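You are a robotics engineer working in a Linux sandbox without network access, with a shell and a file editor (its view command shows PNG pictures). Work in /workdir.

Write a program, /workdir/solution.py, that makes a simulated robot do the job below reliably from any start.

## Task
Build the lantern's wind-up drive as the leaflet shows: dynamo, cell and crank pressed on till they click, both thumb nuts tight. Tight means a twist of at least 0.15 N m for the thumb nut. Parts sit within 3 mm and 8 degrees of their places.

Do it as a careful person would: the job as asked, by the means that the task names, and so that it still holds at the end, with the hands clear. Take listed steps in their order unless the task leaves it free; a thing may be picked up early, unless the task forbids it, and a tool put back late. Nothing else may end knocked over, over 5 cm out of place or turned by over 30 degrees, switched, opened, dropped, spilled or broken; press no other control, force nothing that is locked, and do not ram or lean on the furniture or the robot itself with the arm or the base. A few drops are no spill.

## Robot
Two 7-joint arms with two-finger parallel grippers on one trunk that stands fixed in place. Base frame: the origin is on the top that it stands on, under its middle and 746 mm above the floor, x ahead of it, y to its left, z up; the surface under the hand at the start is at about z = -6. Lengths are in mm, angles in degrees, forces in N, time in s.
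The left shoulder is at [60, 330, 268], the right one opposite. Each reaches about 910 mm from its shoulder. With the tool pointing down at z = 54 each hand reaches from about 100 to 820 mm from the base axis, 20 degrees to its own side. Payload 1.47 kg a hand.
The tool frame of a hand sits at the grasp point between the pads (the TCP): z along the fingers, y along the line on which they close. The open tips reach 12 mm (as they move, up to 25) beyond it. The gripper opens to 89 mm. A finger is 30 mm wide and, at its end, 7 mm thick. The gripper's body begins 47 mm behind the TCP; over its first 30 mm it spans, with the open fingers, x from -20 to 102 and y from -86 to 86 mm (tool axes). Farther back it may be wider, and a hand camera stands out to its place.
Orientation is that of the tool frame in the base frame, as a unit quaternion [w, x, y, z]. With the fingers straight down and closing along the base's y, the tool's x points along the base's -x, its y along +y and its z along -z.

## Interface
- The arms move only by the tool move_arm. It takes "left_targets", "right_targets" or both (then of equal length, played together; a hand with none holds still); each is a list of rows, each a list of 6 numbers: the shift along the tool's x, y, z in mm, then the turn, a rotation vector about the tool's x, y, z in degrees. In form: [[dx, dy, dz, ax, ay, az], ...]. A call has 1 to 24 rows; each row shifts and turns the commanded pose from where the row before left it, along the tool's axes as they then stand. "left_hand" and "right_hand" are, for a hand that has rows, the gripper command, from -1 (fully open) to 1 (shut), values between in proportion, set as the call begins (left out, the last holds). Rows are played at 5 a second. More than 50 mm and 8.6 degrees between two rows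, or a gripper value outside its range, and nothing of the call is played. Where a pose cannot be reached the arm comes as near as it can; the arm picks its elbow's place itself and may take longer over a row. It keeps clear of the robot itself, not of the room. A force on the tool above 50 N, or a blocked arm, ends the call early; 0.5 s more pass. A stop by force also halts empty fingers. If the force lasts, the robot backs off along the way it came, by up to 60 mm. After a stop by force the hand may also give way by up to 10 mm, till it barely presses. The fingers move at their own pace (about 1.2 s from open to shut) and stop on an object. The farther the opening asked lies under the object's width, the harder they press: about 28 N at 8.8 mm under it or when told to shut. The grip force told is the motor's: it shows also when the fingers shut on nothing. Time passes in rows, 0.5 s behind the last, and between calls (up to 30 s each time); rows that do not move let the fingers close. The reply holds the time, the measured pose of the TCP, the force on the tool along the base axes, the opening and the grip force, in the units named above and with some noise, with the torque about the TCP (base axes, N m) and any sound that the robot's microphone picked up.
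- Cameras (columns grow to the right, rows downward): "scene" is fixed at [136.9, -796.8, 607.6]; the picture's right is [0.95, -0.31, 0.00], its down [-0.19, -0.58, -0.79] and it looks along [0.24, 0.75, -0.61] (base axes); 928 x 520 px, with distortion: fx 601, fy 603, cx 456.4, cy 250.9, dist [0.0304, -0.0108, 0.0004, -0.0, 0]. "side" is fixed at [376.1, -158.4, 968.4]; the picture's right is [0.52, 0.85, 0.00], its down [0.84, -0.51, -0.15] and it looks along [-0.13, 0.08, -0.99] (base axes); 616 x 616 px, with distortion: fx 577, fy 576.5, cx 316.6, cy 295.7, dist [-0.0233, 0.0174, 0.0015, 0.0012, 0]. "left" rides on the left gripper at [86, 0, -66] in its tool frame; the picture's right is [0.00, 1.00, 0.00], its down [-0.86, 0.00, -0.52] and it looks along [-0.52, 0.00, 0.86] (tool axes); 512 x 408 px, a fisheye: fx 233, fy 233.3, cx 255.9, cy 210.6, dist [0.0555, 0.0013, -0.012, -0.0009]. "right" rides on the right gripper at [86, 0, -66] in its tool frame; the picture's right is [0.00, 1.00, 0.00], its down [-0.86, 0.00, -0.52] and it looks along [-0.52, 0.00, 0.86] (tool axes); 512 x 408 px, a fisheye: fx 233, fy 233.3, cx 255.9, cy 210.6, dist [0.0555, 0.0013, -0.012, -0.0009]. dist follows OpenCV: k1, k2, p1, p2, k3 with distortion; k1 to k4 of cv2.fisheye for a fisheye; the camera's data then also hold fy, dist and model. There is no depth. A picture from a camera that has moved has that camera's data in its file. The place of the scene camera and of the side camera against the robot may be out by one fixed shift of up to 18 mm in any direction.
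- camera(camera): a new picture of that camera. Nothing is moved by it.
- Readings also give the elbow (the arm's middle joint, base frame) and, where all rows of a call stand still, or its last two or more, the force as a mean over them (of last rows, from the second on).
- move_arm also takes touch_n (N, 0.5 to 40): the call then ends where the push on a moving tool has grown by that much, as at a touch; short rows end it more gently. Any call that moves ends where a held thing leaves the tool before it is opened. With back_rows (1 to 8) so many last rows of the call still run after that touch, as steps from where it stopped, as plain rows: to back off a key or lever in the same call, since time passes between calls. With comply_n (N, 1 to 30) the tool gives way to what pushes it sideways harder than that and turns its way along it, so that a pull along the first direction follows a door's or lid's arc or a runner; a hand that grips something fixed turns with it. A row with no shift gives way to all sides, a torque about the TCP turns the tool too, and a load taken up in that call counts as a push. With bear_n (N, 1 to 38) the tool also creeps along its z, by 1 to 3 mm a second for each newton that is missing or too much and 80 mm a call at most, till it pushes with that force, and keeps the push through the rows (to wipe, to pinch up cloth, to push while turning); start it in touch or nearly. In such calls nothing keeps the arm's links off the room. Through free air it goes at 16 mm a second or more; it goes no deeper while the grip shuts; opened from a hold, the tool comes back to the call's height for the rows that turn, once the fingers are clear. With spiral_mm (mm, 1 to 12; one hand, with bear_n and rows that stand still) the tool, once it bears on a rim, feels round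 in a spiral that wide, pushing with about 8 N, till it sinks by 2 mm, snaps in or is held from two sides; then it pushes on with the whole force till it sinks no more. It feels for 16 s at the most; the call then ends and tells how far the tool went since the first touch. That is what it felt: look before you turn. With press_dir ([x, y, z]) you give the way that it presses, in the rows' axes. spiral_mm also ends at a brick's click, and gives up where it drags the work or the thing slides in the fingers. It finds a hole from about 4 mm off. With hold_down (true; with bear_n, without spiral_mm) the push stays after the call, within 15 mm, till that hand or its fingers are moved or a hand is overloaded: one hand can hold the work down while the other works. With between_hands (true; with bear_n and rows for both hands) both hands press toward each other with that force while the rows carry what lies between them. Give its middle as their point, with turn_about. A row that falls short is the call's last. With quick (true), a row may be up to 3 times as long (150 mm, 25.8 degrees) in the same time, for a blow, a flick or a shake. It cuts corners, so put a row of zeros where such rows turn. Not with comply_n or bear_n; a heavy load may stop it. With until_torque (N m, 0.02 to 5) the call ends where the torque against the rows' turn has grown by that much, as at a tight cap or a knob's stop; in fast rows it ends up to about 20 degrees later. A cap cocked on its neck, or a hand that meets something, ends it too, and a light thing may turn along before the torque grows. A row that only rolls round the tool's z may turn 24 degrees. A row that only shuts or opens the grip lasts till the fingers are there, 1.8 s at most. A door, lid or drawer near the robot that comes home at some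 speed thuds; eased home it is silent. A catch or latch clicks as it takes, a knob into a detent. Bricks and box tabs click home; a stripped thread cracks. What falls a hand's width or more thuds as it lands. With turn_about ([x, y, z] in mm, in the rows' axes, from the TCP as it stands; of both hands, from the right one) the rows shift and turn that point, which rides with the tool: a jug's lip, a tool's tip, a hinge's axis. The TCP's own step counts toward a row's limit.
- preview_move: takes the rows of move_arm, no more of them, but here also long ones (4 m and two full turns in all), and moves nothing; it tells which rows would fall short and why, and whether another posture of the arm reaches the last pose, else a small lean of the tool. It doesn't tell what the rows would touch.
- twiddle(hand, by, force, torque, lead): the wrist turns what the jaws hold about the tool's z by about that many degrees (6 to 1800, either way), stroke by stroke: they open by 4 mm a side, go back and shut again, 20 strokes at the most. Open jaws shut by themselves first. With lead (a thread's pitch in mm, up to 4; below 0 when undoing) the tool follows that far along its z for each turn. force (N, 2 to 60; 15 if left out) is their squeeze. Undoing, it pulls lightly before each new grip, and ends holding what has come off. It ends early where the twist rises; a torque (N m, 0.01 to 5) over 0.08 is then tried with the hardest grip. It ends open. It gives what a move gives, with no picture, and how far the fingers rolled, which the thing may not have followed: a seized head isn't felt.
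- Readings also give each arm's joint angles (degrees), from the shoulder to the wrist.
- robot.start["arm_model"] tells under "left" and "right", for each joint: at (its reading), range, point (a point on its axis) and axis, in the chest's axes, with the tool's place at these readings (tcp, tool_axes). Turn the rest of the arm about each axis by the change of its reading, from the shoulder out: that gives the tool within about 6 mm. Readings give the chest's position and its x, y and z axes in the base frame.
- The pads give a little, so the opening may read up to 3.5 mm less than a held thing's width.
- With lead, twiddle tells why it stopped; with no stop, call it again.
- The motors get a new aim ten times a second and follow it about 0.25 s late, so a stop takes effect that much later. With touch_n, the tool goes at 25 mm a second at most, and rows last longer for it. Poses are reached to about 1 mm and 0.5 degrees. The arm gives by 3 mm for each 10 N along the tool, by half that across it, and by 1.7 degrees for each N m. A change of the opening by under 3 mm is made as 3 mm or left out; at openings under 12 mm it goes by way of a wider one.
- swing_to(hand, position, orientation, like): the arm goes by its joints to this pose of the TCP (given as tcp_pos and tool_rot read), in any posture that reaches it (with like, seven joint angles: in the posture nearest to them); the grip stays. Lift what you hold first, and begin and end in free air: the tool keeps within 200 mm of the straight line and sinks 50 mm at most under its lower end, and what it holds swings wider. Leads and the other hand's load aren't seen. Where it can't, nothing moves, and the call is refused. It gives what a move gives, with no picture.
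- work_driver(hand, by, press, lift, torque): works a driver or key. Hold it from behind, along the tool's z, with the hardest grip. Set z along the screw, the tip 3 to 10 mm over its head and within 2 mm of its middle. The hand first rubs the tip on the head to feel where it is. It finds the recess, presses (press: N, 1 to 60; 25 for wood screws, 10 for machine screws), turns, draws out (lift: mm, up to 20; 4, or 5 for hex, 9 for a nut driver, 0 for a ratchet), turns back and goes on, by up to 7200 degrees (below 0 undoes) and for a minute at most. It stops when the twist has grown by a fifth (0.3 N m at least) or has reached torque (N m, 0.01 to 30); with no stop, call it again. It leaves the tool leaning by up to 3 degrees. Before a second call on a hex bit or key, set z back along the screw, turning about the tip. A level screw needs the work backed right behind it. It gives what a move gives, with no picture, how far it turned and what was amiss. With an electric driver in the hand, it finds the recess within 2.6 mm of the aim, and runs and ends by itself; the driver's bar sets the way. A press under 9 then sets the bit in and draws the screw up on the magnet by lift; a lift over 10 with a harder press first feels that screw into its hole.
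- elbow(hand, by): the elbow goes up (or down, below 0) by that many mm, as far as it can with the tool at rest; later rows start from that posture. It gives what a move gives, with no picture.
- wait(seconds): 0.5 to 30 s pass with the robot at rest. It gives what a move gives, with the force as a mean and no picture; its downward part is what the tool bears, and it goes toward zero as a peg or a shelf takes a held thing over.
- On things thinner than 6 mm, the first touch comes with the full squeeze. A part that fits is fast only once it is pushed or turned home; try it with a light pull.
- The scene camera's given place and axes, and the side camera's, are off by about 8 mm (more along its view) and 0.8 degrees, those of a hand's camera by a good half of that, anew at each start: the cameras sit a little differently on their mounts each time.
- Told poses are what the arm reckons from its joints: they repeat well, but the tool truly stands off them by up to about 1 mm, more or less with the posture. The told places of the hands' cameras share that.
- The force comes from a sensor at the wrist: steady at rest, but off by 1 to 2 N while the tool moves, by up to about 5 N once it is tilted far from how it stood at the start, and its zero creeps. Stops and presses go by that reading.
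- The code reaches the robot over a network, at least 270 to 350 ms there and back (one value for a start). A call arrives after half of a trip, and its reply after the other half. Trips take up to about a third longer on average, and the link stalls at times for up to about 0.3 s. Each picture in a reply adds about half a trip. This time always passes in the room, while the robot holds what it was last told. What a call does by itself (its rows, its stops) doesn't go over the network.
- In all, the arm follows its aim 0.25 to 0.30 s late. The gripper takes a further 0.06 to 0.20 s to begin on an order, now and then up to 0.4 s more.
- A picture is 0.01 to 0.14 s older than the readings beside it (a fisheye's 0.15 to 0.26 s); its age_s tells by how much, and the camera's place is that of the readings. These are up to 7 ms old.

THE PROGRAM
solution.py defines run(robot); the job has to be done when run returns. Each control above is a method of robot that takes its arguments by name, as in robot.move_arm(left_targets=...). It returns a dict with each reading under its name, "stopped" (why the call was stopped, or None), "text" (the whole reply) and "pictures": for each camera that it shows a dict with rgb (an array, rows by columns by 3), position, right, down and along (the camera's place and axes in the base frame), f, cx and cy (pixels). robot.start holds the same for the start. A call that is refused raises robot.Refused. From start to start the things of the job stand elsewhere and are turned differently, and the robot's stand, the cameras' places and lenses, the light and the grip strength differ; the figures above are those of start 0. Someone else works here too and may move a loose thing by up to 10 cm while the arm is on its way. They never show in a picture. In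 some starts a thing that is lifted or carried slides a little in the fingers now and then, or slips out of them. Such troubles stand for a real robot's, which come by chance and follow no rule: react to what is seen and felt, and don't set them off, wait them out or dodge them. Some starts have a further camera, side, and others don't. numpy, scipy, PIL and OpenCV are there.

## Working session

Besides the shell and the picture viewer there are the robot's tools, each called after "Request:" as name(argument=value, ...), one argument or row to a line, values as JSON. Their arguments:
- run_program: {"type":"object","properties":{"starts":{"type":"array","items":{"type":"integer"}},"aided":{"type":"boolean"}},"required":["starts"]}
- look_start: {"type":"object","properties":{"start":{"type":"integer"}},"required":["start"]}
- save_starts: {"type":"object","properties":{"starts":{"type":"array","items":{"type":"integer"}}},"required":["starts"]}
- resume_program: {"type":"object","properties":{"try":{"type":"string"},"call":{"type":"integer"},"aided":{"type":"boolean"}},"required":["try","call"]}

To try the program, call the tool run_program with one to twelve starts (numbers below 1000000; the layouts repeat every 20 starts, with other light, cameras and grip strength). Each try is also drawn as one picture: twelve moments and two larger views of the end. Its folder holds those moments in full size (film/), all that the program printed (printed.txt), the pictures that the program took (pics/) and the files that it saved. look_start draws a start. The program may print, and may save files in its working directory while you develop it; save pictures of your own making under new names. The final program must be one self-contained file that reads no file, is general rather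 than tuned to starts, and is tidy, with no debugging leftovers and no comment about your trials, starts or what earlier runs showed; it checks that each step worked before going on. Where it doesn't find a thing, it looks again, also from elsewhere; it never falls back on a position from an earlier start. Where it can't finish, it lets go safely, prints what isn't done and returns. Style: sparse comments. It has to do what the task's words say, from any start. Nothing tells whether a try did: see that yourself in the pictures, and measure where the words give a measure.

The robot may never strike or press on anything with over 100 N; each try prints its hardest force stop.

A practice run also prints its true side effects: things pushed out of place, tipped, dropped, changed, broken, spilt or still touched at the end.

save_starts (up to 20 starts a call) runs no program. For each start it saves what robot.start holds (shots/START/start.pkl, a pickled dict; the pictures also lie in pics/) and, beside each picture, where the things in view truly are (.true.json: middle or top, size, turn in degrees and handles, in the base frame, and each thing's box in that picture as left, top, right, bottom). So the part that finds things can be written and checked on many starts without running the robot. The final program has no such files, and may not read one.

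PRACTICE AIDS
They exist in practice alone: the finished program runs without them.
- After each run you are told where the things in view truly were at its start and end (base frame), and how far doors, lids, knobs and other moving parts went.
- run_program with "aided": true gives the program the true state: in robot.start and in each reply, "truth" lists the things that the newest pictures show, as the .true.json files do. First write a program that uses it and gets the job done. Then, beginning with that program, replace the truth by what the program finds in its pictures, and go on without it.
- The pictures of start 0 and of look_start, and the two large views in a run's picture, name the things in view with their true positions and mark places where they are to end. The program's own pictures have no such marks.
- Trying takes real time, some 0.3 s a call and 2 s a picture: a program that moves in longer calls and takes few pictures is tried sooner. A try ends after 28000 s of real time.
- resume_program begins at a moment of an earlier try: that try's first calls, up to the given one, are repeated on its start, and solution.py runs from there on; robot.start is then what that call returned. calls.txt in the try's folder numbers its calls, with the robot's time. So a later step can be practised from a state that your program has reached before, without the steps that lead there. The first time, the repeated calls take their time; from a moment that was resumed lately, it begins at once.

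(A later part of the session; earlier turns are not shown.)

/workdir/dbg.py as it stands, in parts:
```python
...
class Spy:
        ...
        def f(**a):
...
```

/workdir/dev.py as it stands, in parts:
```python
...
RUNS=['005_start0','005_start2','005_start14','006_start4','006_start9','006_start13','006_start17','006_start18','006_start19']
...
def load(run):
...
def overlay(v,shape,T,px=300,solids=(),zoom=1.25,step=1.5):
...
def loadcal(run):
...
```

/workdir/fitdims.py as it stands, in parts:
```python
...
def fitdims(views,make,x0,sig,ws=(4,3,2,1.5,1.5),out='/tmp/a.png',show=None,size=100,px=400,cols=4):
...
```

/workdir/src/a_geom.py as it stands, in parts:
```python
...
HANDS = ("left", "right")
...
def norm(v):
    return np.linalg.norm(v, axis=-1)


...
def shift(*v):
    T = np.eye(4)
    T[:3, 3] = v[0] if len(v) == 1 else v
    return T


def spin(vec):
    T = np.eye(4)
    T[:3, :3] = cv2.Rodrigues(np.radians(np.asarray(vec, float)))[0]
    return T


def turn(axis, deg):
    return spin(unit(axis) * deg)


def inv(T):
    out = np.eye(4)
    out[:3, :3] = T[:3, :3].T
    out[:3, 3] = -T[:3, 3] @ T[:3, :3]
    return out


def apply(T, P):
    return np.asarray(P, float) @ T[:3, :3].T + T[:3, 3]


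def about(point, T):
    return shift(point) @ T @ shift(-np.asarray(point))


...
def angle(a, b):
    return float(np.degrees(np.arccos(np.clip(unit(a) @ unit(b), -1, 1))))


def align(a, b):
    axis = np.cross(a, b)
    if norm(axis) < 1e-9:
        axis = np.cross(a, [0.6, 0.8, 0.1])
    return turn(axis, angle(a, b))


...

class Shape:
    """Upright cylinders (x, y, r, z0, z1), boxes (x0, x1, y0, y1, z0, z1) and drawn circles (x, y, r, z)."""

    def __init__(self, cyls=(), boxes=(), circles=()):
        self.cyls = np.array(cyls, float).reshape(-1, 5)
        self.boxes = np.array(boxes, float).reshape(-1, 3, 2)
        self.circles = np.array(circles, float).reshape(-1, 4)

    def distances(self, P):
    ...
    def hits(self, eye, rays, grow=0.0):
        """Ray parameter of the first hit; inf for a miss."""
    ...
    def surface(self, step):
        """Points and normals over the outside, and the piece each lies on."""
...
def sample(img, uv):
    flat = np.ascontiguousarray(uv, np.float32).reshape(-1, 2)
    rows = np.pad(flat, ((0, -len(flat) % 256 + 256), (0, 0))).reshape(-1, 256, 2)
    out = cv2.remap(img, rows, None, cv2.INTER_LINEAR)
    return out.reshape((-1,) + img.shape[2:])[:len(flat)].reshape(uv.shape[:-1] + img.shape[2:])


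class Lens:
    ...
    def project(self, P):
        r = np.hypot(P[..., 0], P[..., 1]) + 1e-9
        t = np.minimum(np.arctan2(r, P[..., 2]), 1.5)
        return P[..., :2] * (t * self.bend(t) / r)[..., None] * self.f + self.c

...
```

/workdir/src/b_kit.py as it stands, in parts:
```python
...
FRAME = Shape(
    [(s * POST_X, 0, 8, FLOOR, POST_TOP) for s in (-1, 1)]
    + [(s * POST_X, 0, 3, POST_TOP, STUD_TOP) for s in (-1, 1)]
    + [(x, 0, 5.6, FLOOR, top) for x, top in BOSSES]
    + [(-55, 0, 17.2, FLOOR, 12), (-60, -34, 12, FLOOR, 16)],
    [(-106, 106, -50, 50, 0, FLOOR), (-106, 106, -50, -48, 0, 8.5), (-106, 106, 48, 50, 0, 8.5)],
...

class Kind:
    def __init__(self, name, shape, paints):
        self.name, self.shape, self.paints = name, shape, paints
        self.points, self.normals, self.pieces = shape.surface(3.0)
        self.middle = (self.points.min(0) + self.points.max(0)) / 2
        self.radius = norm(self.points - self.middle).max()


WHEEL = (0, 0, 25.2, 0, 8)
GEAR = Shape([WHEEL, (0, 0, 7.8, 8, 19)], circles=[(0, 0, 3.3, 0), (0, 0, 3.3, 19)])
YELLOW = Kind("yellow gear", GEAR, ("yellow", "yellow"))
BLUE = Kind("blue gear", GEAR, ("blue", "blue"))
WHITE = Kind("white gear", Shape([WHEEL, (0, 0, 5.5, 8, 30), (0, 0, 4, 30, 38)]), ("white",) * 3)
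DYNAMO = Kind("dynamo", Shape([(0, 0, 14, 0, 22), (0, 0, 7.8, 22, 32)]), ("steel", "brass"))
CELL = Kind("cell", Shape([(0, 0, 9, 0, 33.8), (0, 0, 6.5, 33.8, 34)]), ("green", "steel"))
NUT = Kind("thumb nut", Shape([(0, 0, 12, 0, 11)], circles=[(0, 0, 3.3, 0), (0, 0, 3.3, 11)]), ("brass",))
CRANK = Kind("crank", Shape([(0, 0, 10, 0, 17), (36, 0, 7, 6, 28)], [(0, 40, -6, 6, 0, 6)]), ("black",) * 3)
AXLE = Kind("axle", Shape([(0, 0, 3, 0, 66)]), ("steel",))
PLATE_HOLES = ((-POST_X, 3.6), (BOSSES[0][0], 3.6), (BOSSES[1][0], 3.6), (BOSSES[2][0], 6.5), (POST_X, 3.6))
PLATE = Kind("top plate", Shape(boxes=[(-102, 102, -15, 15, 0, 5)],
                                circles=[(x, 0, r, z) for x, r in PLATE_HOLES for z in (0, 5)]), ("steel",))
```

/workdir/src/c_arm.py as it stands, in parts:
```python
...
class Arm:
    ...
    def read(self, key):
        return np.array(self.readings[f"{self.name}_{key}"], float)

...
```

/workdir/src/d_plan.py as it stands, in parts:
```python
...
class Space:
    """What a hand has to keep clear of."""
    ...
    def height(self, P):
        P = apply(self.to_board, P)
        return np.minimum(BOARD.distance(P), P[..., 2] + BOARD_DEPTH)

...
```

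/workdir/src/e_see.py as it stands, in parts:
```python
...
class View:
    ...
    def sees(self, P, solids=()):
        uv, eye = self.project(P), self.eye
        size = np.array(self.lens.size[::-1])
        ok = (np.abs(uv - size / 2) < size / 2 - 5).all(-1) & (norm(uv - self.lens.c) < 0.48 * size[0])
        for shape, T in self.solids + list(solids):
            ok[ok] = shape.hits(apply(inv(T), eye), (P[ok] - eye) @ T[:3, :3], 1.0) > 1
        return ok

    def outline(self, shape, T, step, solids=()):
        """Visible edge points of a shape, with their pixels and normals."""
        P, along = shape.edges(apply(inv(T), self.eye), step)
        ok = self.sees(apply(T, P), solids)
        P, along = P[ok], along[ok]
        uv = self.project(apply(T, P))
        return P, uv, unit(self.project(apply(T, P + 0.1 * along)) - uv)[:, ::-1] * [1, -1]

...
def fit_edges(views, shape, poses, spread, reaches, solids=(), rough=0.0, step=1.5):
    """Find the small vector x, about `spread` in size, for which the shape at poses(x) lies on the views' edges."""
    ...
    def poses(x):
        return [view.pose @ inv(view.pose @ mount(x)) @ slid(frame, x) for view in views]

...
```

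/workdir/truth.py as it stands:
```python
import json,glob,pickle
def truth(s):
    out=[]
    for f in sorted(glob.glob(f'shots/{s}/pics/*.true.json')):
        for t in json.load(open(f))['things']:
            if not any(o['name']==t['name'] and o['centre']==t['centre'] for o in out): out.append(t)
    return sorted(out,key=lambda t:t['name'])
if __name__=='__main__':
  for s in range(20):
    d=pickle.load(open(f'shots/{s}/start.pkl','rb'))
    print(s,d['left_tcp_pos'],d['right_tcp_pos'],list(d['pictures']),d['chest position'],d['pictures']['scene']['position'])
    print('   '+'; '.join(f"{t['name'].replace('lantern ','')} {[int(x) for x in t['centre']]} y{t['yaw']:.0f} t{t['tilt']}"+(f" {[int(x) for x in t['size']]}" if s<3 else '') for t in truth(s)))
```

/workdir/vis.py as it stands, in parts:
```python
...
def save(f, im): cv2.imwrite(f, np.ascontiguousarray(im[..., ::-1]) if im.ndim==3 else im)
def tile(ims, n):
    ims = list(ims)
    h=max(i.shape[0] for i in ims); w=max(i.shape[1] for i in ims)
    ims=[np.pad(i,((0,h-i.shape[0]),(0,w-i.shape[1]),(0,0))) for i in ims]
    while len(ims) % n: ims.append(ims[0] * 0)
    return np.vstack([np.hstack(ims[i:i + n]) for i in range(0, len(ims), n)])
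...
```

View /tmp/a.png

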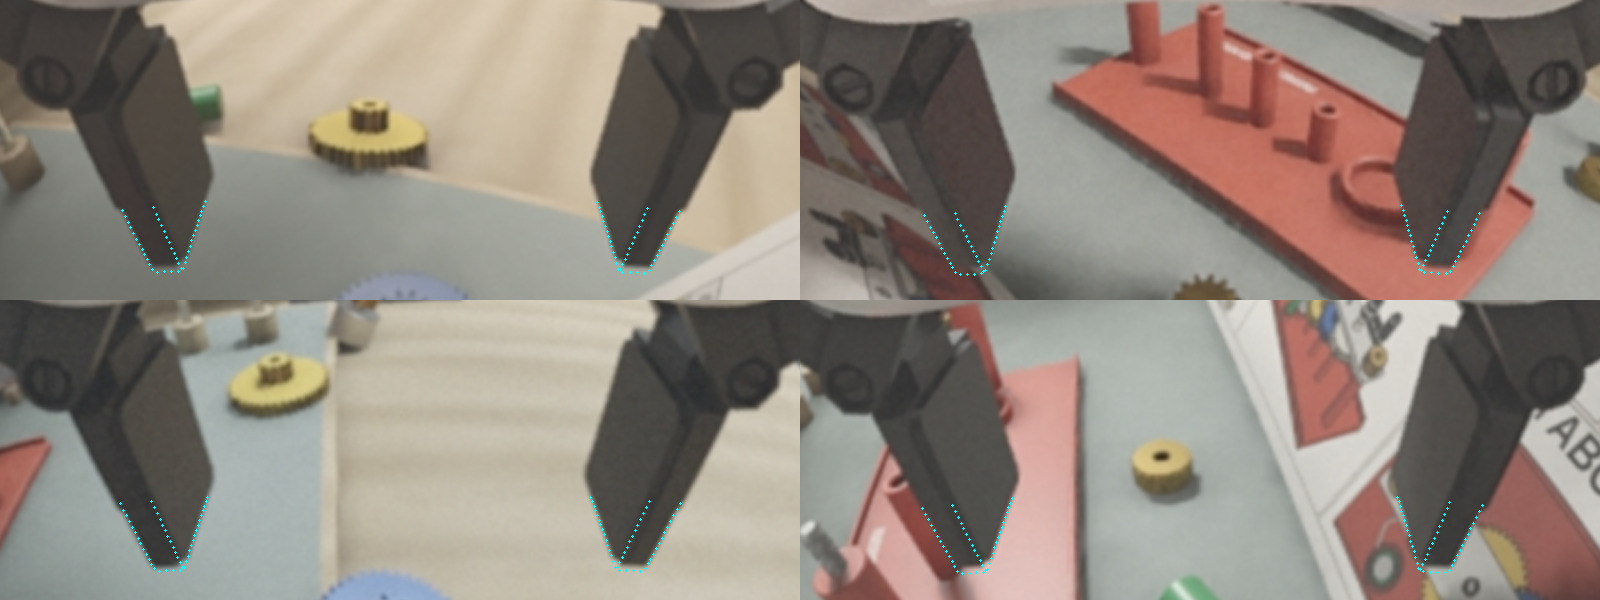

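```bash
cd /workdir && cat > src/f_find.py <<'E'


# ---------------------------------------------------------------- finding parts

def paint(name, red, blue, light):
    return 0 * red


class Patch:
    """Maps of a view around a point: edges in eight directions, then the paints of a kind."""

    def __init__(self, view, kind, centre, reach, slack):
        self.view, self.kind, self.centre = view, kind, centre
        scale = view.scale(centre)
        half = int(1.25 * scale * (kind.radius + 1.8 * reach)) + 6
        self.corner, self.size = np.round(view.project(centre)) - half, 2 * half + 1
        uv = np.stack(np.meshgrid(np.arange(self.size), np.arange(self.size)), -1).astype(np.float32)
        rough = kind.rough * scale
        img = cv2.GaussianBlur(sample(view.img, uv + self.corner), (0, 0), 0.6 + rough)
        dx, dy = (cv2.Sobel(img, -1, *d) / 8 * (1 + rough / 2) for d in ((1, 0), (0, 1)))
        ways = [np.array([np.cos(a), np.sin(a)], np.float32) for a in np.arange(8) * np.pi / 8]
        slopes = [norm(dx * a + dy * b) for a, b in ways]
        maps = []
        for k, (way, slope) in enumerate(zip(ways, slopes)):
            faint = 1.5 + 0.025 * img.mean(-1) + 1.5 * slopes[k - 4]
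            crest = np.maximum(slope - 0.5 * np.maximum(*(sample(slope, uv + s * (3 + rough) * way) for s in (-1, 1))), 0)
            crest *= (slope >= sample(slope, uv + way)) & (slope >= sample(slope, uv - way))
            clear = crest ** 2 / (crest ** 2 + faint ** 2)
            steps = np.linspace(-1.5, 1.5, 2 * int(1.5 * slack * scale) + 3)
            wide = [cv2.warpAffine(clear, np.c_[np.eye(2), np.round(s * slack * scale * way)], clear.shape)
                    * np.exp(-s * s) for s in steps]
            maps.append(cv2.GaussianBlur(np.max(wide, 0), (0, 0), 0.7))
        colours = view.colours(uv + self.corner)
        self.maps = np.array(maps + [paint(name, *colours) for name in kind.paints], np.float32).ravel()

    def index(self, uv):
        return np.round(uv).astype(int) @ [1, self.size]

    def scores(self, T, offsets, solids):
        """Edge and paint agreement of the kind at T, for each shift of T."""
        view, kind = self.view, self.kind
        moves = self.index(view.project(self.centre + offsets) - view.project(self.centre))

        def total(layers, uv):
            at = self.index(uv - self.corner) + layers * self.size ** 2
            return self.maps.take(at[:, None] + moves, mode="clip").sum(0)

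        _, uv, normals = view.outline(kind.shape, T, kind.radius / 8, solids)
        layers = np.round(np.arctan2(normals[:, 1], normals[:, 0]) * 8 / np.pi).astype(int) % 8
        edges = (total(layers, uv) + 3) / (len(uv) + 15)
        P, pieces, area = kind.faces(apply(inv(T), view.eye))
        shown = view.sees(apply(T, P), solids)
        return edges, total(8 + pieces[shown], view.project(apply(T, P[shown]))) * area / kind.area


def nudged(kind, T, x):
    return shift(x[:3]) @ about(apply(T, kind.middle), spin(x[3:6])) @ T


def fit_part(views, kind, T, solids=(), reaches=(4, 3, 2, 1.5), spread=(4, 4, 4, 15, 15, 15)):
    x = fit_edges(views, kind.shape, lambda x: [nudged(kind, T, x)] * len(views), spread, reaches, solids, kind.rough)
    return nudged(kind, T, x)


def match_part(views, kind, centre, solids=(), reach=10.0):
    """The pose of the kind near the centre that suits all views best, with its score."""
    axis = np.linspace(-reach, reach, int(reach) + 1)
    offsets = np.array([o for o in itertools.product(axis, repeat=3) if norm(o) < 1.2 * reach])
    patches = [Patch(view, kind, centre, reach, 2.0) for view in views]
    rough = []
    for R in kind.attitudes:
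        T = shift(centre) @ R @ shift(-kind.middle)
        score = sum(sum(patch.scores(T, offsets, solids)) for patch in patches)
        rough.append((score.max(), shift(offsets[score.argmax()]) @ T))
    patches = [Patch(view, kind, centre, reach, 0.8) for view in views]
    fits = []
    for _, T in sorted(rough, key=lambda r: -r[0])[:8]:
        T = fit_part(views, kind, T, solids)
        fits.append((np.mean([patch.scores(T, np.zeros((1, 3)), solids) for patch in patches], (0, 2)), T))
    return max(fits, key=lambda f: f[0].sum())
E
python3 - <<'E'
import re
s=open('/workdir/src/b_kit.py').read()
a=s.index('class Kind:'); b=s.index('WHEEL =')
s=s[:a]+'''class Kind:
    def __init__(self, name, shape, paints, rough=0.0):
        self.name, self.shape, self.paints, self.rough = name, shape, paints, rough
        self.points, self.normals, self.pieces = shape.surface(3.0)
        self.middle = np.round((self.points.min(0) + self.points.max(0)) / 2)
        self.radius = norm(self.points - self.middle).max()
        self.round = not len(shape.boxes)
        self.area = np.mean([len(P) * area for P, _, area in map(self.faces, 200 * directions(12))])
        self.attitudes = [align(Z, way) for way in directions(140)] if self.round else [
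            turn(Z, yaw) @ turn(Y, pitch) @ turn(X, roll)
            for yaw, pitch, roll in itertools.product(range(0, 360, 18), (-16, 0, 16), range(0, 360, 30))]

    def faces(self, eye):
        """Evenly spaced points as seen from eye, the piece each lies on, and the area each stands for."""
        steps = np.linspace(-self.radius, self.radius, 17)
        grid = np.stack(np.meshgrid(steps, steps, [0.0]), -1).reshape(-1, 3)
        rays = apply(align(Z, self.middle - eye), grid) + self.middle - eye
        far = self.shape.hits(eye, rays)
        P = eye + rays[np.isfinite(far)] * far[np.isfinite(far), None]
        return P, self.shape.distances(P).argmin(1), (steps[1] - steps[0]) ** 2


'''+s[b:]
s=s.replace('("yellow", "yellow"))','("yellow", "yellow"), 0.9)').replace('("blue", "blue"))','("blue", "blue"), 0.9)').replace('("white",) * 3)','("white",) * 3, 0.9)')
open('/workdir/src/b_kit.py','w').write(s)
s=open('/workdir/src/a_geom.py').read()
s=s.replace('''class Shape:''','''def directions(n):
    z, a = np.linspace(1, -1, n), np.arange(n) * np.pi * (3 - np.sqrt(5))
    return np.stack([np.sqrt(1 - z * z) * np.cos(a), np.sqrt(1 - z * z) * np.sin(a), z], 1)


class Shape:''')
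open('/workdir/src/a_geom.py','w').write(s)
E
cat >> dev.py <<'E'
TAGS=dict(yellow=YELLOW,blue=BLUE,white=WHITE,dynamo=DYNAMO,cell=CELL,nut=NUT,crank=CRANK)
def groups(tags=TAGS,runs=RUNS):
    for r in runs:
        vs=[v for v in loadcal(r) if not (r=='005_start14' and v.n>=32)]
        for k,g in itertools.groupby([v for v in vs if v.tag in tags],lambda v:(v.tag,tuple(v.c))):
            yield r,k[0],list(g)
E
cat > /tmp/s.py <<'E'
from dev import *
ims=[];res={}
for r,tag,g in groups():
    k=TAGS[tag]; t0=time.time()
    s,T=match_part(g,k,g[0].c,[(FRAME,g[0].F)],6)
    tt=min((t for v in g for t in v.truth),key=lambda t:norm(np.array(t['centre'])-g[0].c))
    print(r[9:],tag,len(g),s,apply(T,k.middle)-g[0].c,round(angle(T[:3,2],Z)),tt['tilt'],round(time.time()-t0,1))
    res[r,g[0].n]=T
    ims+=[overlay(v,k.shape,T,150) for v in g[:2]]
pickle.dump(res,open('/tmp/poses.pkl','wb'))
save('/tmp/a.png',tile(ims,12))
E
python3 - < /tmp/s.py
```

```text
0 white 1 [0.36 0.  ] [ 1.05 -1.91 -2.72] 9 0 0.4
0 dynamo 3 [0.35 0.  ] [ 0.58  0.67 -9.16] 179 0 1.0
0 nut 3 [0.42 0.  ] [0.22 0.43 0.36] 176 0 0.9
0 nut 2 [0.46 0.  ] [0.46 0.79 1.06] 2 0 0.6
0 crank 3 [0.26 0.  ] [0.84 1.41 0.47] 89 90 4.6
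0 yellow 3 [0.3 0. ] [0.42 0.17 1.31] 12 14 1.2
0 blue 3 [0.28 0.  ] [ 2.22 -0.96 -9.02] 176 0 1.2
0 cell 3 [0.37 0.  ] [ 1.59 -0.86  0.82] 93 90 0.9
2 white 3 [0.37 0.  ] [ 0.42  0.37 -0.45] 1 0 1.2
2 cell 3 [0.34 0.  ] [ 0.13 -0.69  0.45] 93 90 0.9
2 nut 3 [0.34 0.  ] [ 0.67 -0.1   2.14] 88 90 0.9
2 crank 3 [0.19 0.  ] [-0.33 -0.32 -1.05] 94 97 4.3
2 yellow 3 [0.31 0.  ] [-0.07  0.3   0.36] 1 0 1.2
2 blue 3 [0.31 0.  ] [-0.51 -0.08  0.62] 13 13 1.2
2 dynamo 3 [0.26 0.  ] [ 0.21  1.15 -0.59] 25 25 1.0
2 nut 3 [0.45 0.  ] [-0.02  0.45  1.07] 2 0 0.9
14 white 2 [0.32 0.  ] [-0.38 -0.52  1.76] 19 19 0.9
14 nut 3 [0.24 0.  ] [ 1.12 -0.72  1.63] 134 44 0.9
14 nut 3 [0.45 0.  ] [ 0.16 -0.25  0.2 ] 177 0 0.9
14 yellow 3 [0.32 0.  ] [0.05 0.26 0.48] 18 18 1.2
14 blue 3 [0.3 0. ] [-1.03  0.77  0.71] 2 0 1.2
14 dynamo 3 [0.25 0.  ] [ 2.36 -0.32 -6.49] 159 88 1.1
4 white 3 [0.3 0. ] [-0.42 -0.26  2.36] 0 0 1.4
4 nut 3 [0.42 0.  ] [0.86 0.16 2.99] 3 0 1.0
4 nut 3 [0.43 0.  ] [-0.4  -0.18  2.03] 177 0 1.0
4 crank 3 [0.24 0.  ] [-0.56 -0.56  1.57] 114 111 4.8
4 yellow 3 [0.34 0.  ] [-0.7   0.65  1.57] 1 0 1.4
4 blue 3 [0.27 0.  ] [0.59 0.22 2.36] 2 0 1.4
4 dynamo 3 [0.24 0.  ] [ 2.56 -0.65 -8.21] 159 27 1.2
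4 cell 3 [0.39 0.  ] [ 0.26 -0.61  0.14] 92 90 1.0
9 white 3 [0.27 0.  ] [ 0.72 -0.12  0.08] 21 20 1.5
9 dynamo 3 [0.24 0.  ] [ 1.36 -0.09  0.16] 2 0 1.1
9 cell 3 [0.32 0.  ] [ 0.42  0.31 -0.06] 90 90 1.1
9 nut 3 [0.44 0.  ] [0.95 0.03 0.33] 4 0 1.0
9 nut 3 [0.41 0.  ] [0.47 0.36 0.95] 2 0 1.0
9 crank 3 [0.31 0.  ] [0.81 0.39 0.56] 88 90 4.7
9 yellow 3 [0.24 0.  ] [0.56 1.16 2.12] 1 0 1.3
9 blue 3 [0.28 0.  ] [ 1.21 -2.59 -8.35] 152 19 1.3
13 white 3 [0.31 0.  ] [0.4  0.07 0.54] 20 21 1.4
13 nut 3 [0.46 0.  ] [ 0.53 -0.9   0.41] 178 0 1.0
13 crank 3 [0.26 0.  ] [-0.99  0.01  0.88] 91 90 4.7
13 yellow 3 [0.31 0.  ] [-0.18 -0.37  1.96] 2 0 1.3
13 blue 3 [0.31 0.  ] [ 0.7   1.32 -9.91] 179 0 1.3
13 dynamo 3 [0.28 0.  ] [-0.78 -0.79 -9.39] 179 0 1.1
13 cell 3 [0.37 0.  ] [ 0.47 -1.2   0.87] 92 90 1.0
13 nut 3 [0.43 0.  ] [-0.56 -0.78 -0.24] 176 0 0.9
17 white 3 [0.3 0. ] [ 0.27 -0.48  0.27] 1 0 1.4
17 dynamo 3 [0.27 0.  ] [ 3.81  0.9  -8.72] 156 26 1.1
17 cell 3 [0.29 0.  ] [-0.22  0.4   0.53] 94 90 1.0
17 nut 3 [0.42 0.  ] [-0.5   0.06  0.68] 177 0 0.9
17 nut 3 [0.45 0.  ] [-0.78  0.42  1.64] 5 0 0.9
17 crank 3 [0.22 0.  ] [-1.57  1.75 -1.48] 112 102 4.5
17 yellow 3 [0.29 0.  ] [ 1.27  0.87 -9.15] 179 0 1.3
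17 blue 3 [0.33 0.  ] [-0.42  0.52  3.18] 2 0 1.3
18 white 3 [0.32 0.  ] [0.61 0.1  0.15] 2 0 1.3
18 cell 3 [0.36 0.  ] [-0.15 -1.05 -0.53] 93 90 1.0
18 nut 3 [0.47 0.  ] [ 0.95  0.08 -0.44] 178 0 0.9
18 nut 3 [0.43 0.  ] [-0.01  0.54 -0.33] 144 31 0.9
18 crank 3 [0.33 0.  ] [-0.85  0.7  -0.59] 94 90 4.2
18 yellow 3 [0.31 0.  ] [-0.51  0.17  1.78] 2 0 1.1
18 blue 3 [0.29 0.  ] [-0.39 -0.21  2.39] 14 14 1.1
18 dynamo 3 [0.3 0. ] [-0.14 -0.36 -8.63] 178 0 0.9
19 white 3 [0.34 0.  ] [-0.02 -0.08  0.47] 1 0 1.2
19 nut 3 [0.41 0.  ] [0.59 0.57 0.63] 175 0 0.8
19 nut 3 [0.37 0.  ] [0.2  0.67 1.64] 91 90 0.8
19 crank 3 [0.27 0.  ] [-1.46  0.32 -0.12] 69 90 3.9
19 yellow 3 [0.31 0.  ] [-0.01  0.45  1.21] 1 0 1.1
19 blue 3 [0.33 0.  ] [-0.54  0.11  0.66] 16 15 1.1
19 dynamo 3 [0.29 0.  ] [-0.25 -0.41 -0.07] 92 90 0.9
19 cell 3 [0.38 0.  ] [ 0.04 -0.39 -0.42] 89 90 0.9
```

View /tmp/a.png

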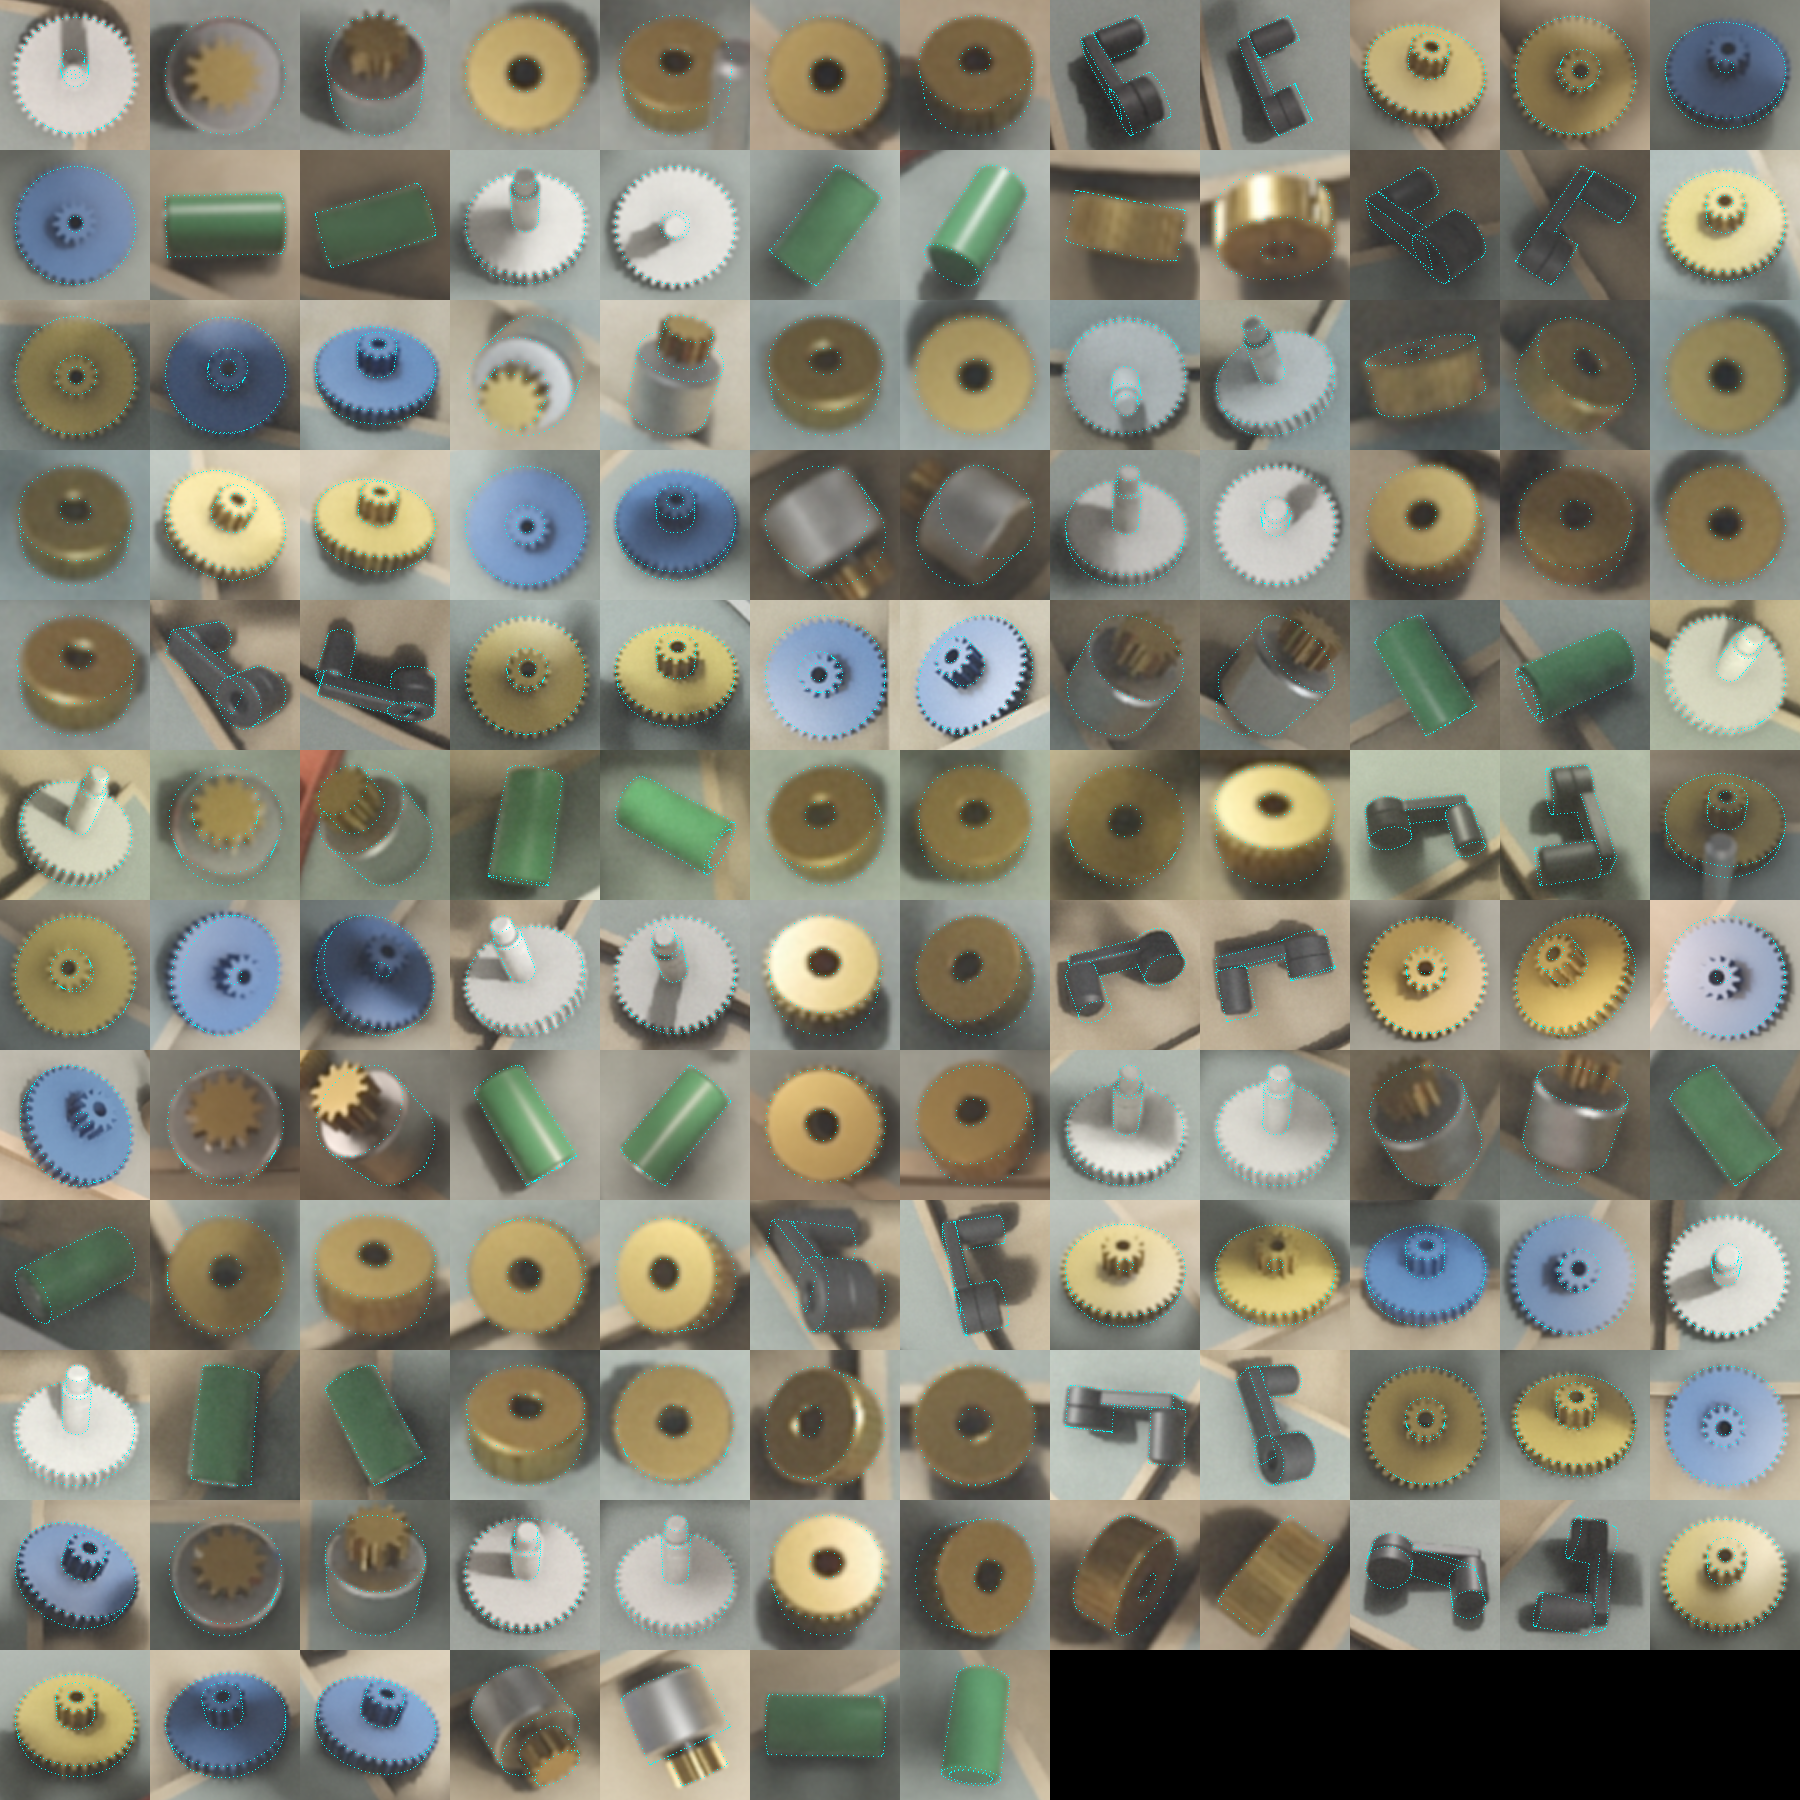

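```bash
cd /workdir && cat > /tmp/s.py <<'E'
from dev import *
import fitdims as fd, io, contextlib
res=pickle.load(open('/tmp/poses.pkl','rb'))
M=dict(
 dynamo=(lambda d:Shape([(0,0,d[0],0,d[1]),(0,0,d[2],d[3],d[4])]),[14,22,7.8,23.5,32]),
 cell=(lambda d:Shape([(0,0,d[0],0,d[1])]),[9,34]),
 nut=(lambda d:Shape([(0,0,d[0],0,d[1])],circles=[(0,0,d[2],0),(0,0,d[2],d[1])]),[12,11,3.3]),
 crank=(lambda d:Shape([(0,0,d[0],0,d[1]),(d[2],0,d[3],d[5],d[4])],[(0,d[6],-d[7],d[7],d[8],d[5])],[(0,0,d[0],d[9]),(0,0,d[10],0)]),[10,17,36,7,28,6,40,6,0,8,4]),
 white=(lambda d:Shape([(0,0,d[0],0,d[1]),(0,0,d[2],d[1],d[3]),(0,0,d[4],d[3],d[5])]),[25.2,8,5.5,30,4,38]),
 yellow=(lambda d:Shape([(0,0,d[0],0,d[1]),(0,0,d[2],d[1],d[3])],circles=[(0,0,d[4],d[3])]),[25.2,8,7.8,19,3.3]))
show=[]
for tag,(mk,d0) in M.items():
    out=[]
    for r,_,g in groups([tag]):
        T=res[r,g[0].n]
        if tag!='nut' and T[2,2]<-0.7 or len(g)<3: continue
        for v in g: v.T=v.pose
        k=TAGS[tag]
        with contextlib.redirect_stdout(io.StringIO()):
            x,ims=fd.fitdims(g,lambda x:(mk(x[6:]),nudged(k,T,x),np.eye(4)),[0]*6+d0,[2,2,2,6,6,6]+[1.5]*len(d0),out=None,px=300)
        out.append(x[6:])
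        if tag=='crank' or tag=='dynamo': show+=ims[:2]
    print(tag,len(out),np.median(out,0),np.std(out,0))
save('/tmp/a.png',tile(show,6))
E
python3 - < /tmp/s.py
```

```text
dynamo 3 [13.59 19.77  8.11 23.46 31.85] [0.21 0.22 0.28 0.25 0.18]
cell 8 [ 9.   33.41] [0.18 0.58]
nut 17 [12.03 10.49  3.38] [0.23 0.83 0.18]
crank 8 [ 9.82 15.76 36.17  6.83 27.26  6.18 39.48  5.89  0.36  7.59  3.98] [0.25 1.27 0.33 0.34 1.24 0.6  0.33 0.5  0.26 0.58 0.44]
white 7 [25.1   8.02  5.59 30.66  3.98 38.15] [0.56 0.81 0.26 0.67 0.21 0.53]
yellow 8 [24.81  9.48  7.5  20.25  2.76] [0.33 0.89 0.6  0.95 0.19]
```

View /tmp/a.png

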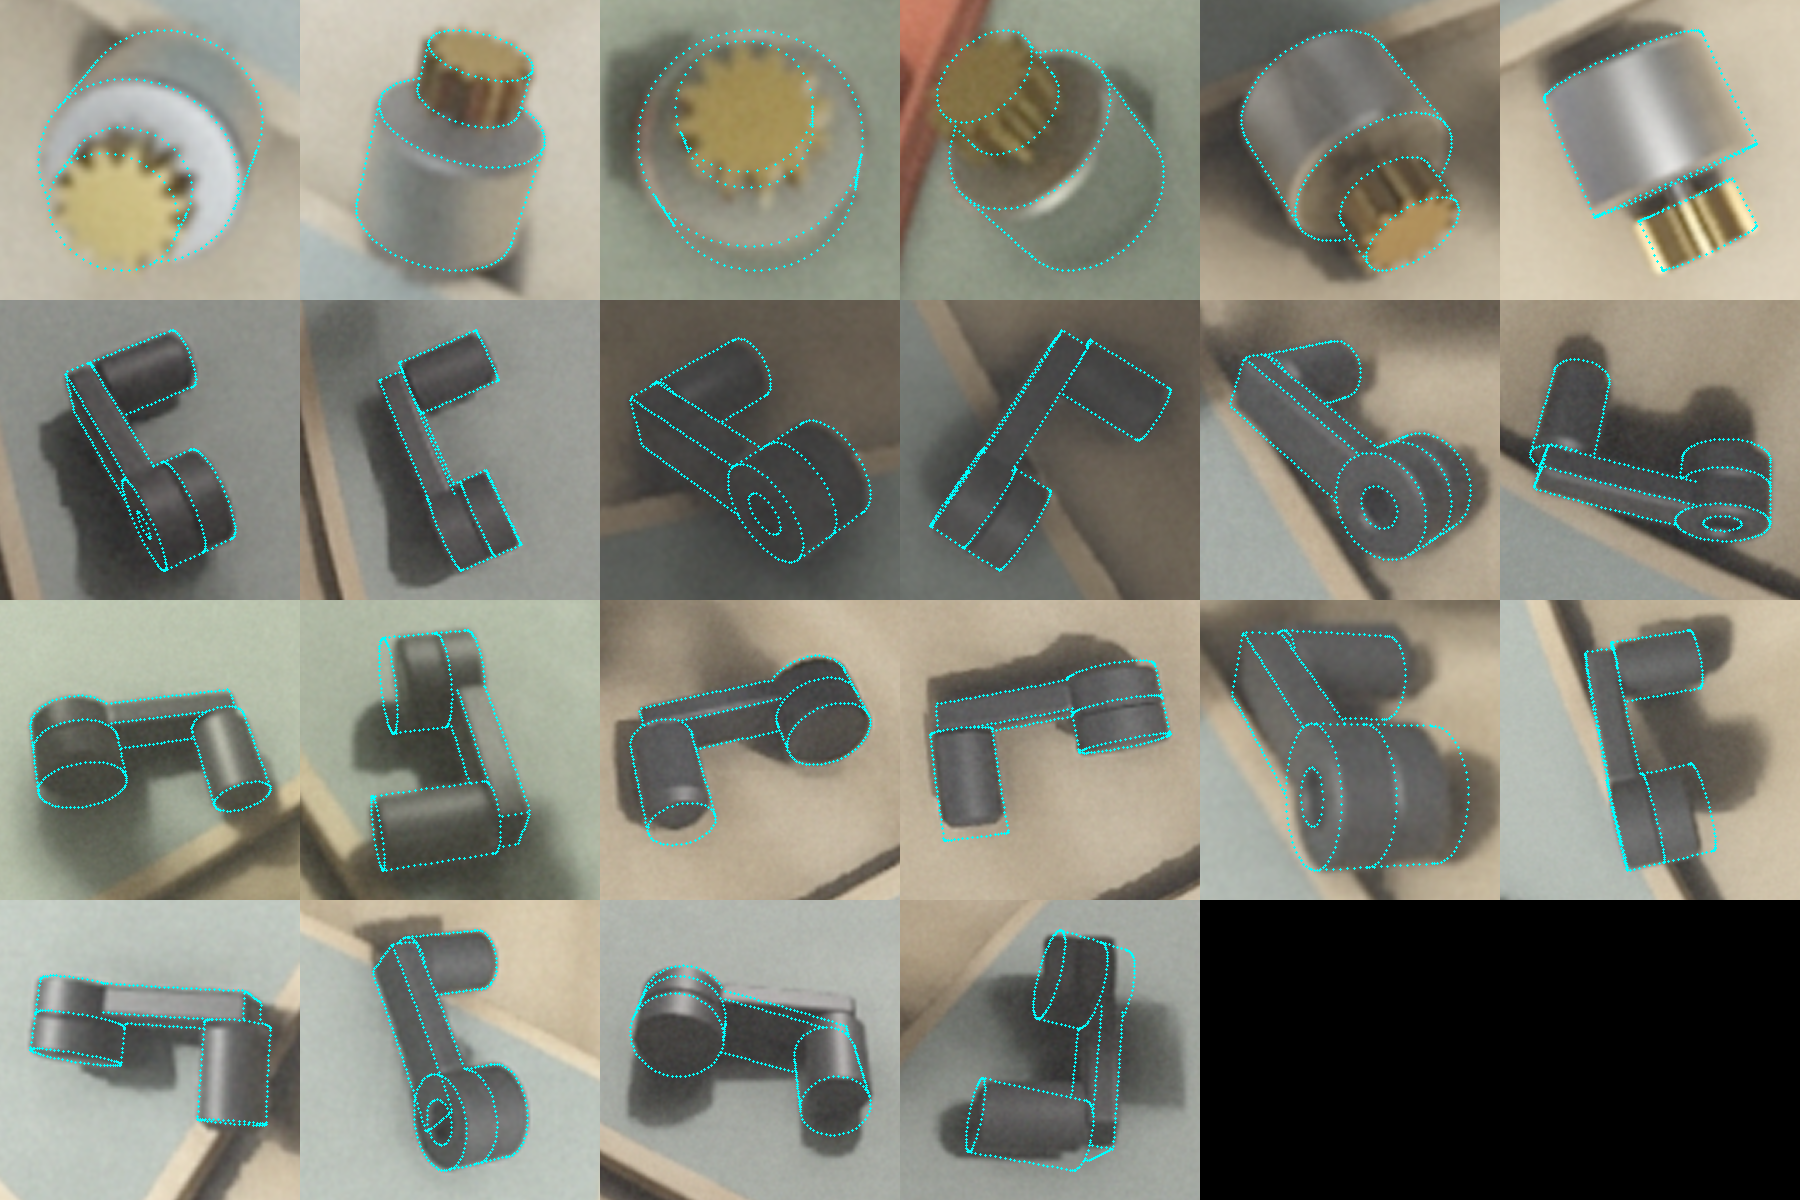

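```bash
cd /workdir && python3 - <<'E'
s=open('/workdir/src/b_kit.py').read()
s=s.replace('GEAR = Shape([WHEEL, (0, 0, 7.8, 8, 19)], circles=[(0, 0, 3.3, 0), (0, 0, 3.3, 19)])','GEAR = Shape([WHEEL, (0, 0, 7.6, 8, 19)], circles=[(0, 0, 3, 0), (0, 0, 3, 19)])')
s=s.replace('WHEEL = (0, 0, 25.2, 0, 8)','WHEEL = (0, 0, 25, 0, 8)')
s=s.replace('Shape([(0, 0, 14, 0, 22), (0, 0, 7.8, 22, 32)])','Shape([(0, 0, 13.8, 0, 20), (0, 0, 8, 23.5, 32)])')
s=s.replace('Shape([(0, 0, 10, 0, 17), (36, 0, 7, 6, 28)], [(0, 40, -6, 6, 0, 6)])','Shape([(0, 0, 10, 0, 15), (36, 0, 7, 6, 26)], [(8, 39.5, -6, 6, 0, 6)], [(0, 0, 4, 0)])')
open('/workdir/src/b_kit.py','w').write(s)
s=open('/workdir/src/f_find.py').read()
s=s.replace("edges = (total(layers, uv) + 3) / (len(uv) + 15)","edges = (total(layers, uv) - 0.1 * len(uv)) / 60")
s=s.replace("def match_part(views, kind, centre, solids=(), reach=10.0):","def match_part(views, kind, centre, solids, space, reach=10.0):")
s=s.replace('''    rough = []
''','''    rough = []

    def sunk(T):
        return 0.03 * max(-space.height(apply(T, kind.points)).min() - 3, 0)

''')
s=s.replace("rough.append((score.max(), shift(offsets[score.argmax()]) @ T))","T = shift(offsets[score.argmax()]) @ T\n        rough.append((score.max() / len(views) - sunk(T), T))")
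s=s.replace("key=lambda f: f[0].sum())","key=lambda f: f[0].sum() - sunk(f[1]))")
open('/workdir/src/f_find.py','w').write(s)
E
python3 - <<'E'
from truth import truth
print([t['size'] for s in range(20) for t in truth(s) if 'crank' in t['name']])
from dev import *
res={}
for r,tag,g in groups():
    k=TAGS[tag]; t0=time.time()
    s,T=match_part(g,k,g[0].c,[(FRAME,g[0].F)],Space(g[0].F,None),6)
    tt=min((t for v in g for t in v.truth),key=lambda t:norm(np.array(t['centre'])-g[0].c))
    a=angle(T[:3,2],Z); a=min(a,180-a) if tag=='nut' else a
    if abs(a-tt['tilt'])>4 or norm(apply(T,k.middle)-g[0].c)>3: print(r[9:],tag,len(g),s,apply(T,k.middle)-g[0].c,round(a),tt['tilt'],round(time.time()-t0,1))
    res[r,g[0].n]=T
pickle.dump(res,open('/tmp/poses.pkl','wb'))
E
cat > /tmp/s.py <<'E'
from dev import *
res=pickle.load(open('/tmp/poses.pkl','rb'))
from collections import defaultdict
S=defaultdict(list)
G=np.stack(np.meshgrid(np.arange(-240,241,10),np.arange(-110,111,10),[0]),-1).reshape(-1,3)
W=np.stack(np.meshgrid(np.r_[-400:-280:10,280:400:10],np.arange(-150,150,10),[-9]),-1).reshape(-1,3)
for r in RUNS:
    vs=loadcal(r)
    for h in HANDS:
        o=[]
        for v in vs:
            if v.hand!=h or (r=='005_start14' and v.n>=32): continue
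            P=apply(v.F,G); P=P[v.sees(P,[(FRAME,v.F)])]
            if len(P)>100: o.append(np.median(v.colours(v.project(P)),1))
        print(r,h,np.median(o,0),np.std(o,0),np.min(o,0)[2],np.max(o,0)[2])
E
python3 - < /tmp/s.py
```

```text
[[53.0, 20.0, 28.0], [53.0, 20.0, 28.0], [53.0, 20.0, 28.0], [53.0, 20.0, 28.0], [53.0, 20.0, 28.0], [53.0, 20.0, 28.0], [53.0, 20.0, 28.0], [53.0, 20.0, 28.0], [53.0, 20.0, 28.0], [53.0, 20.0, 28.0], [53.0, 20.0, 28.0], [53.0, 20.0, 28.0], [53.0, 20.0, 28.0], [53.0, 20.0, 28.0], [53.0, 20.0, 28.0], [53.0, 20.0, 28.0], [53.0, 20.0, 28.0], [53.0, 20.0, 28.0], [53.0, 20.0, 28.0], [53.0, 20.0, 28.0]]
0 white 1 [0.57 0.  ] [ 1.46 -3.28 -0.14] 14 0 0.4
2 cell 3 [0.33 0.  ] [ 0.59 -1.16  1.74] 82 90 0.8
2 nut 3 [0.52 0.  ] [0.14 1.06 1.48] 6 0 0.8
14 nut 3 [0.55 0.  ] [0.26 0.21 2.4 ] 5 0 0.8
4 nut 3 [0.52 0.  ] [0.86 0.16 2.99] 3 0 0.8
4 nut 3 [0.54 0.  ] [-0.54 -0.23  2.39] 5 0 0.8
9 blue 3 [0.33 0.  ] [1.52 0.47 4.04] 20 19 1.1
17 cell 3 [0.24 0.  ] [0.71 0.14 1.62] 85 90 0.9
17 nut 3 [0.58 0.  ] [-0.78  0.42  1.64] 5 0 0.8
17 crank 3 [0.31 0.  ] [-0.29  2.49  0.87] 109 102 4.0
17 yellow 3 [0.32 0.  ] [1.12 0.7  2.74] 0 0 1.1
17 blue 3 [0.41 0.  ] [-0.51  0.53  3.17] 1 0 1.1
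19 nut 3 [0.51 0.  ] [0.63 0.57 0.71] 4 0 0.8
19 crank 3 [0.31 0.  ] [-0.77  0.65  0.6 ] 95 90 4.0
005_start0 left [  0.08  -0.03 100.12] [ 0.    0.01 17.47] 65.6224365234375 130.11117553710938
005_start0 right [  0.08  -0.01 134.84] [ 0.    0.   12.12] 94.71630859375 154.6322479248047
005_start2 left [  0.02   0.02 143.61] [ 0.    0.01 24.63] 78.83658599853516 167.09698486328125
005_start2 right [  0.05   0.   145.22] [0.   0.   9.44] 121.44286346435547 160.15975952148438
005_start14 left [  0.05   0.   146.31] [ 0.    0.01 28.3 ] 79.05170059204102 170.40345764160156
005_start14 right [ -0.02   0.05 131.28] [0.   0.   9.64] 118.5525894165039 151.38999938964844
006_start4 left [  0.02   0.01 138.91] [ 0.    0.01 26.88] 66.4523696899414 164.48016357421875
006_start4 right [  0.05   0.   134.91] [0.   0.   7.55] 118.45905303955078 145.80747985839844
006_start9 left [  0.02   0.04 129.49] [ 0.    0.   23.22] 64.66361236572266 151.6593017578125
006_start9 right [  0.04  -0.11 146.38] [ 0.    0.   14.01] 106.49019622802734 170.34671020507812
006_start13 left [  0.13  -0.05 143.8 ] [ 0.    0.01 19.09] 96.2876968383789 171.30323791503906
006_start13 right [  0.05  -0.   132.85] [ 0.    0.   11.64] 115.30530166625977 156.1827621459961
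006_start17 left [  0.06  -0.01 132.88] [ 0.    0.   17.75] 95.46456146240234 166.6201171875
006_start17 right [  0.05  -0.01 154.47] [ 0.    0.   12.34] 122.51420974731445 171.5996856689453
006_start18 left [  0.05  -0.02 108.44] [ 0.    0.01 19.8 ] 73.9625244140625 144.907470703125
006_start18 right [  0.05  -0.01 157.13] [ 0.   0.  18.6] 106.1650161743164 178.06163024902344
006_start19 left [  0.05  -0.01 142.45] [ 0.    0.01 30.92] 70.85735321044922 176.5049819946289
006_start19 right [  0.07  -0.   146.48] [0.   0.   8.67] 129.4989471435547 168.8813934326172
```

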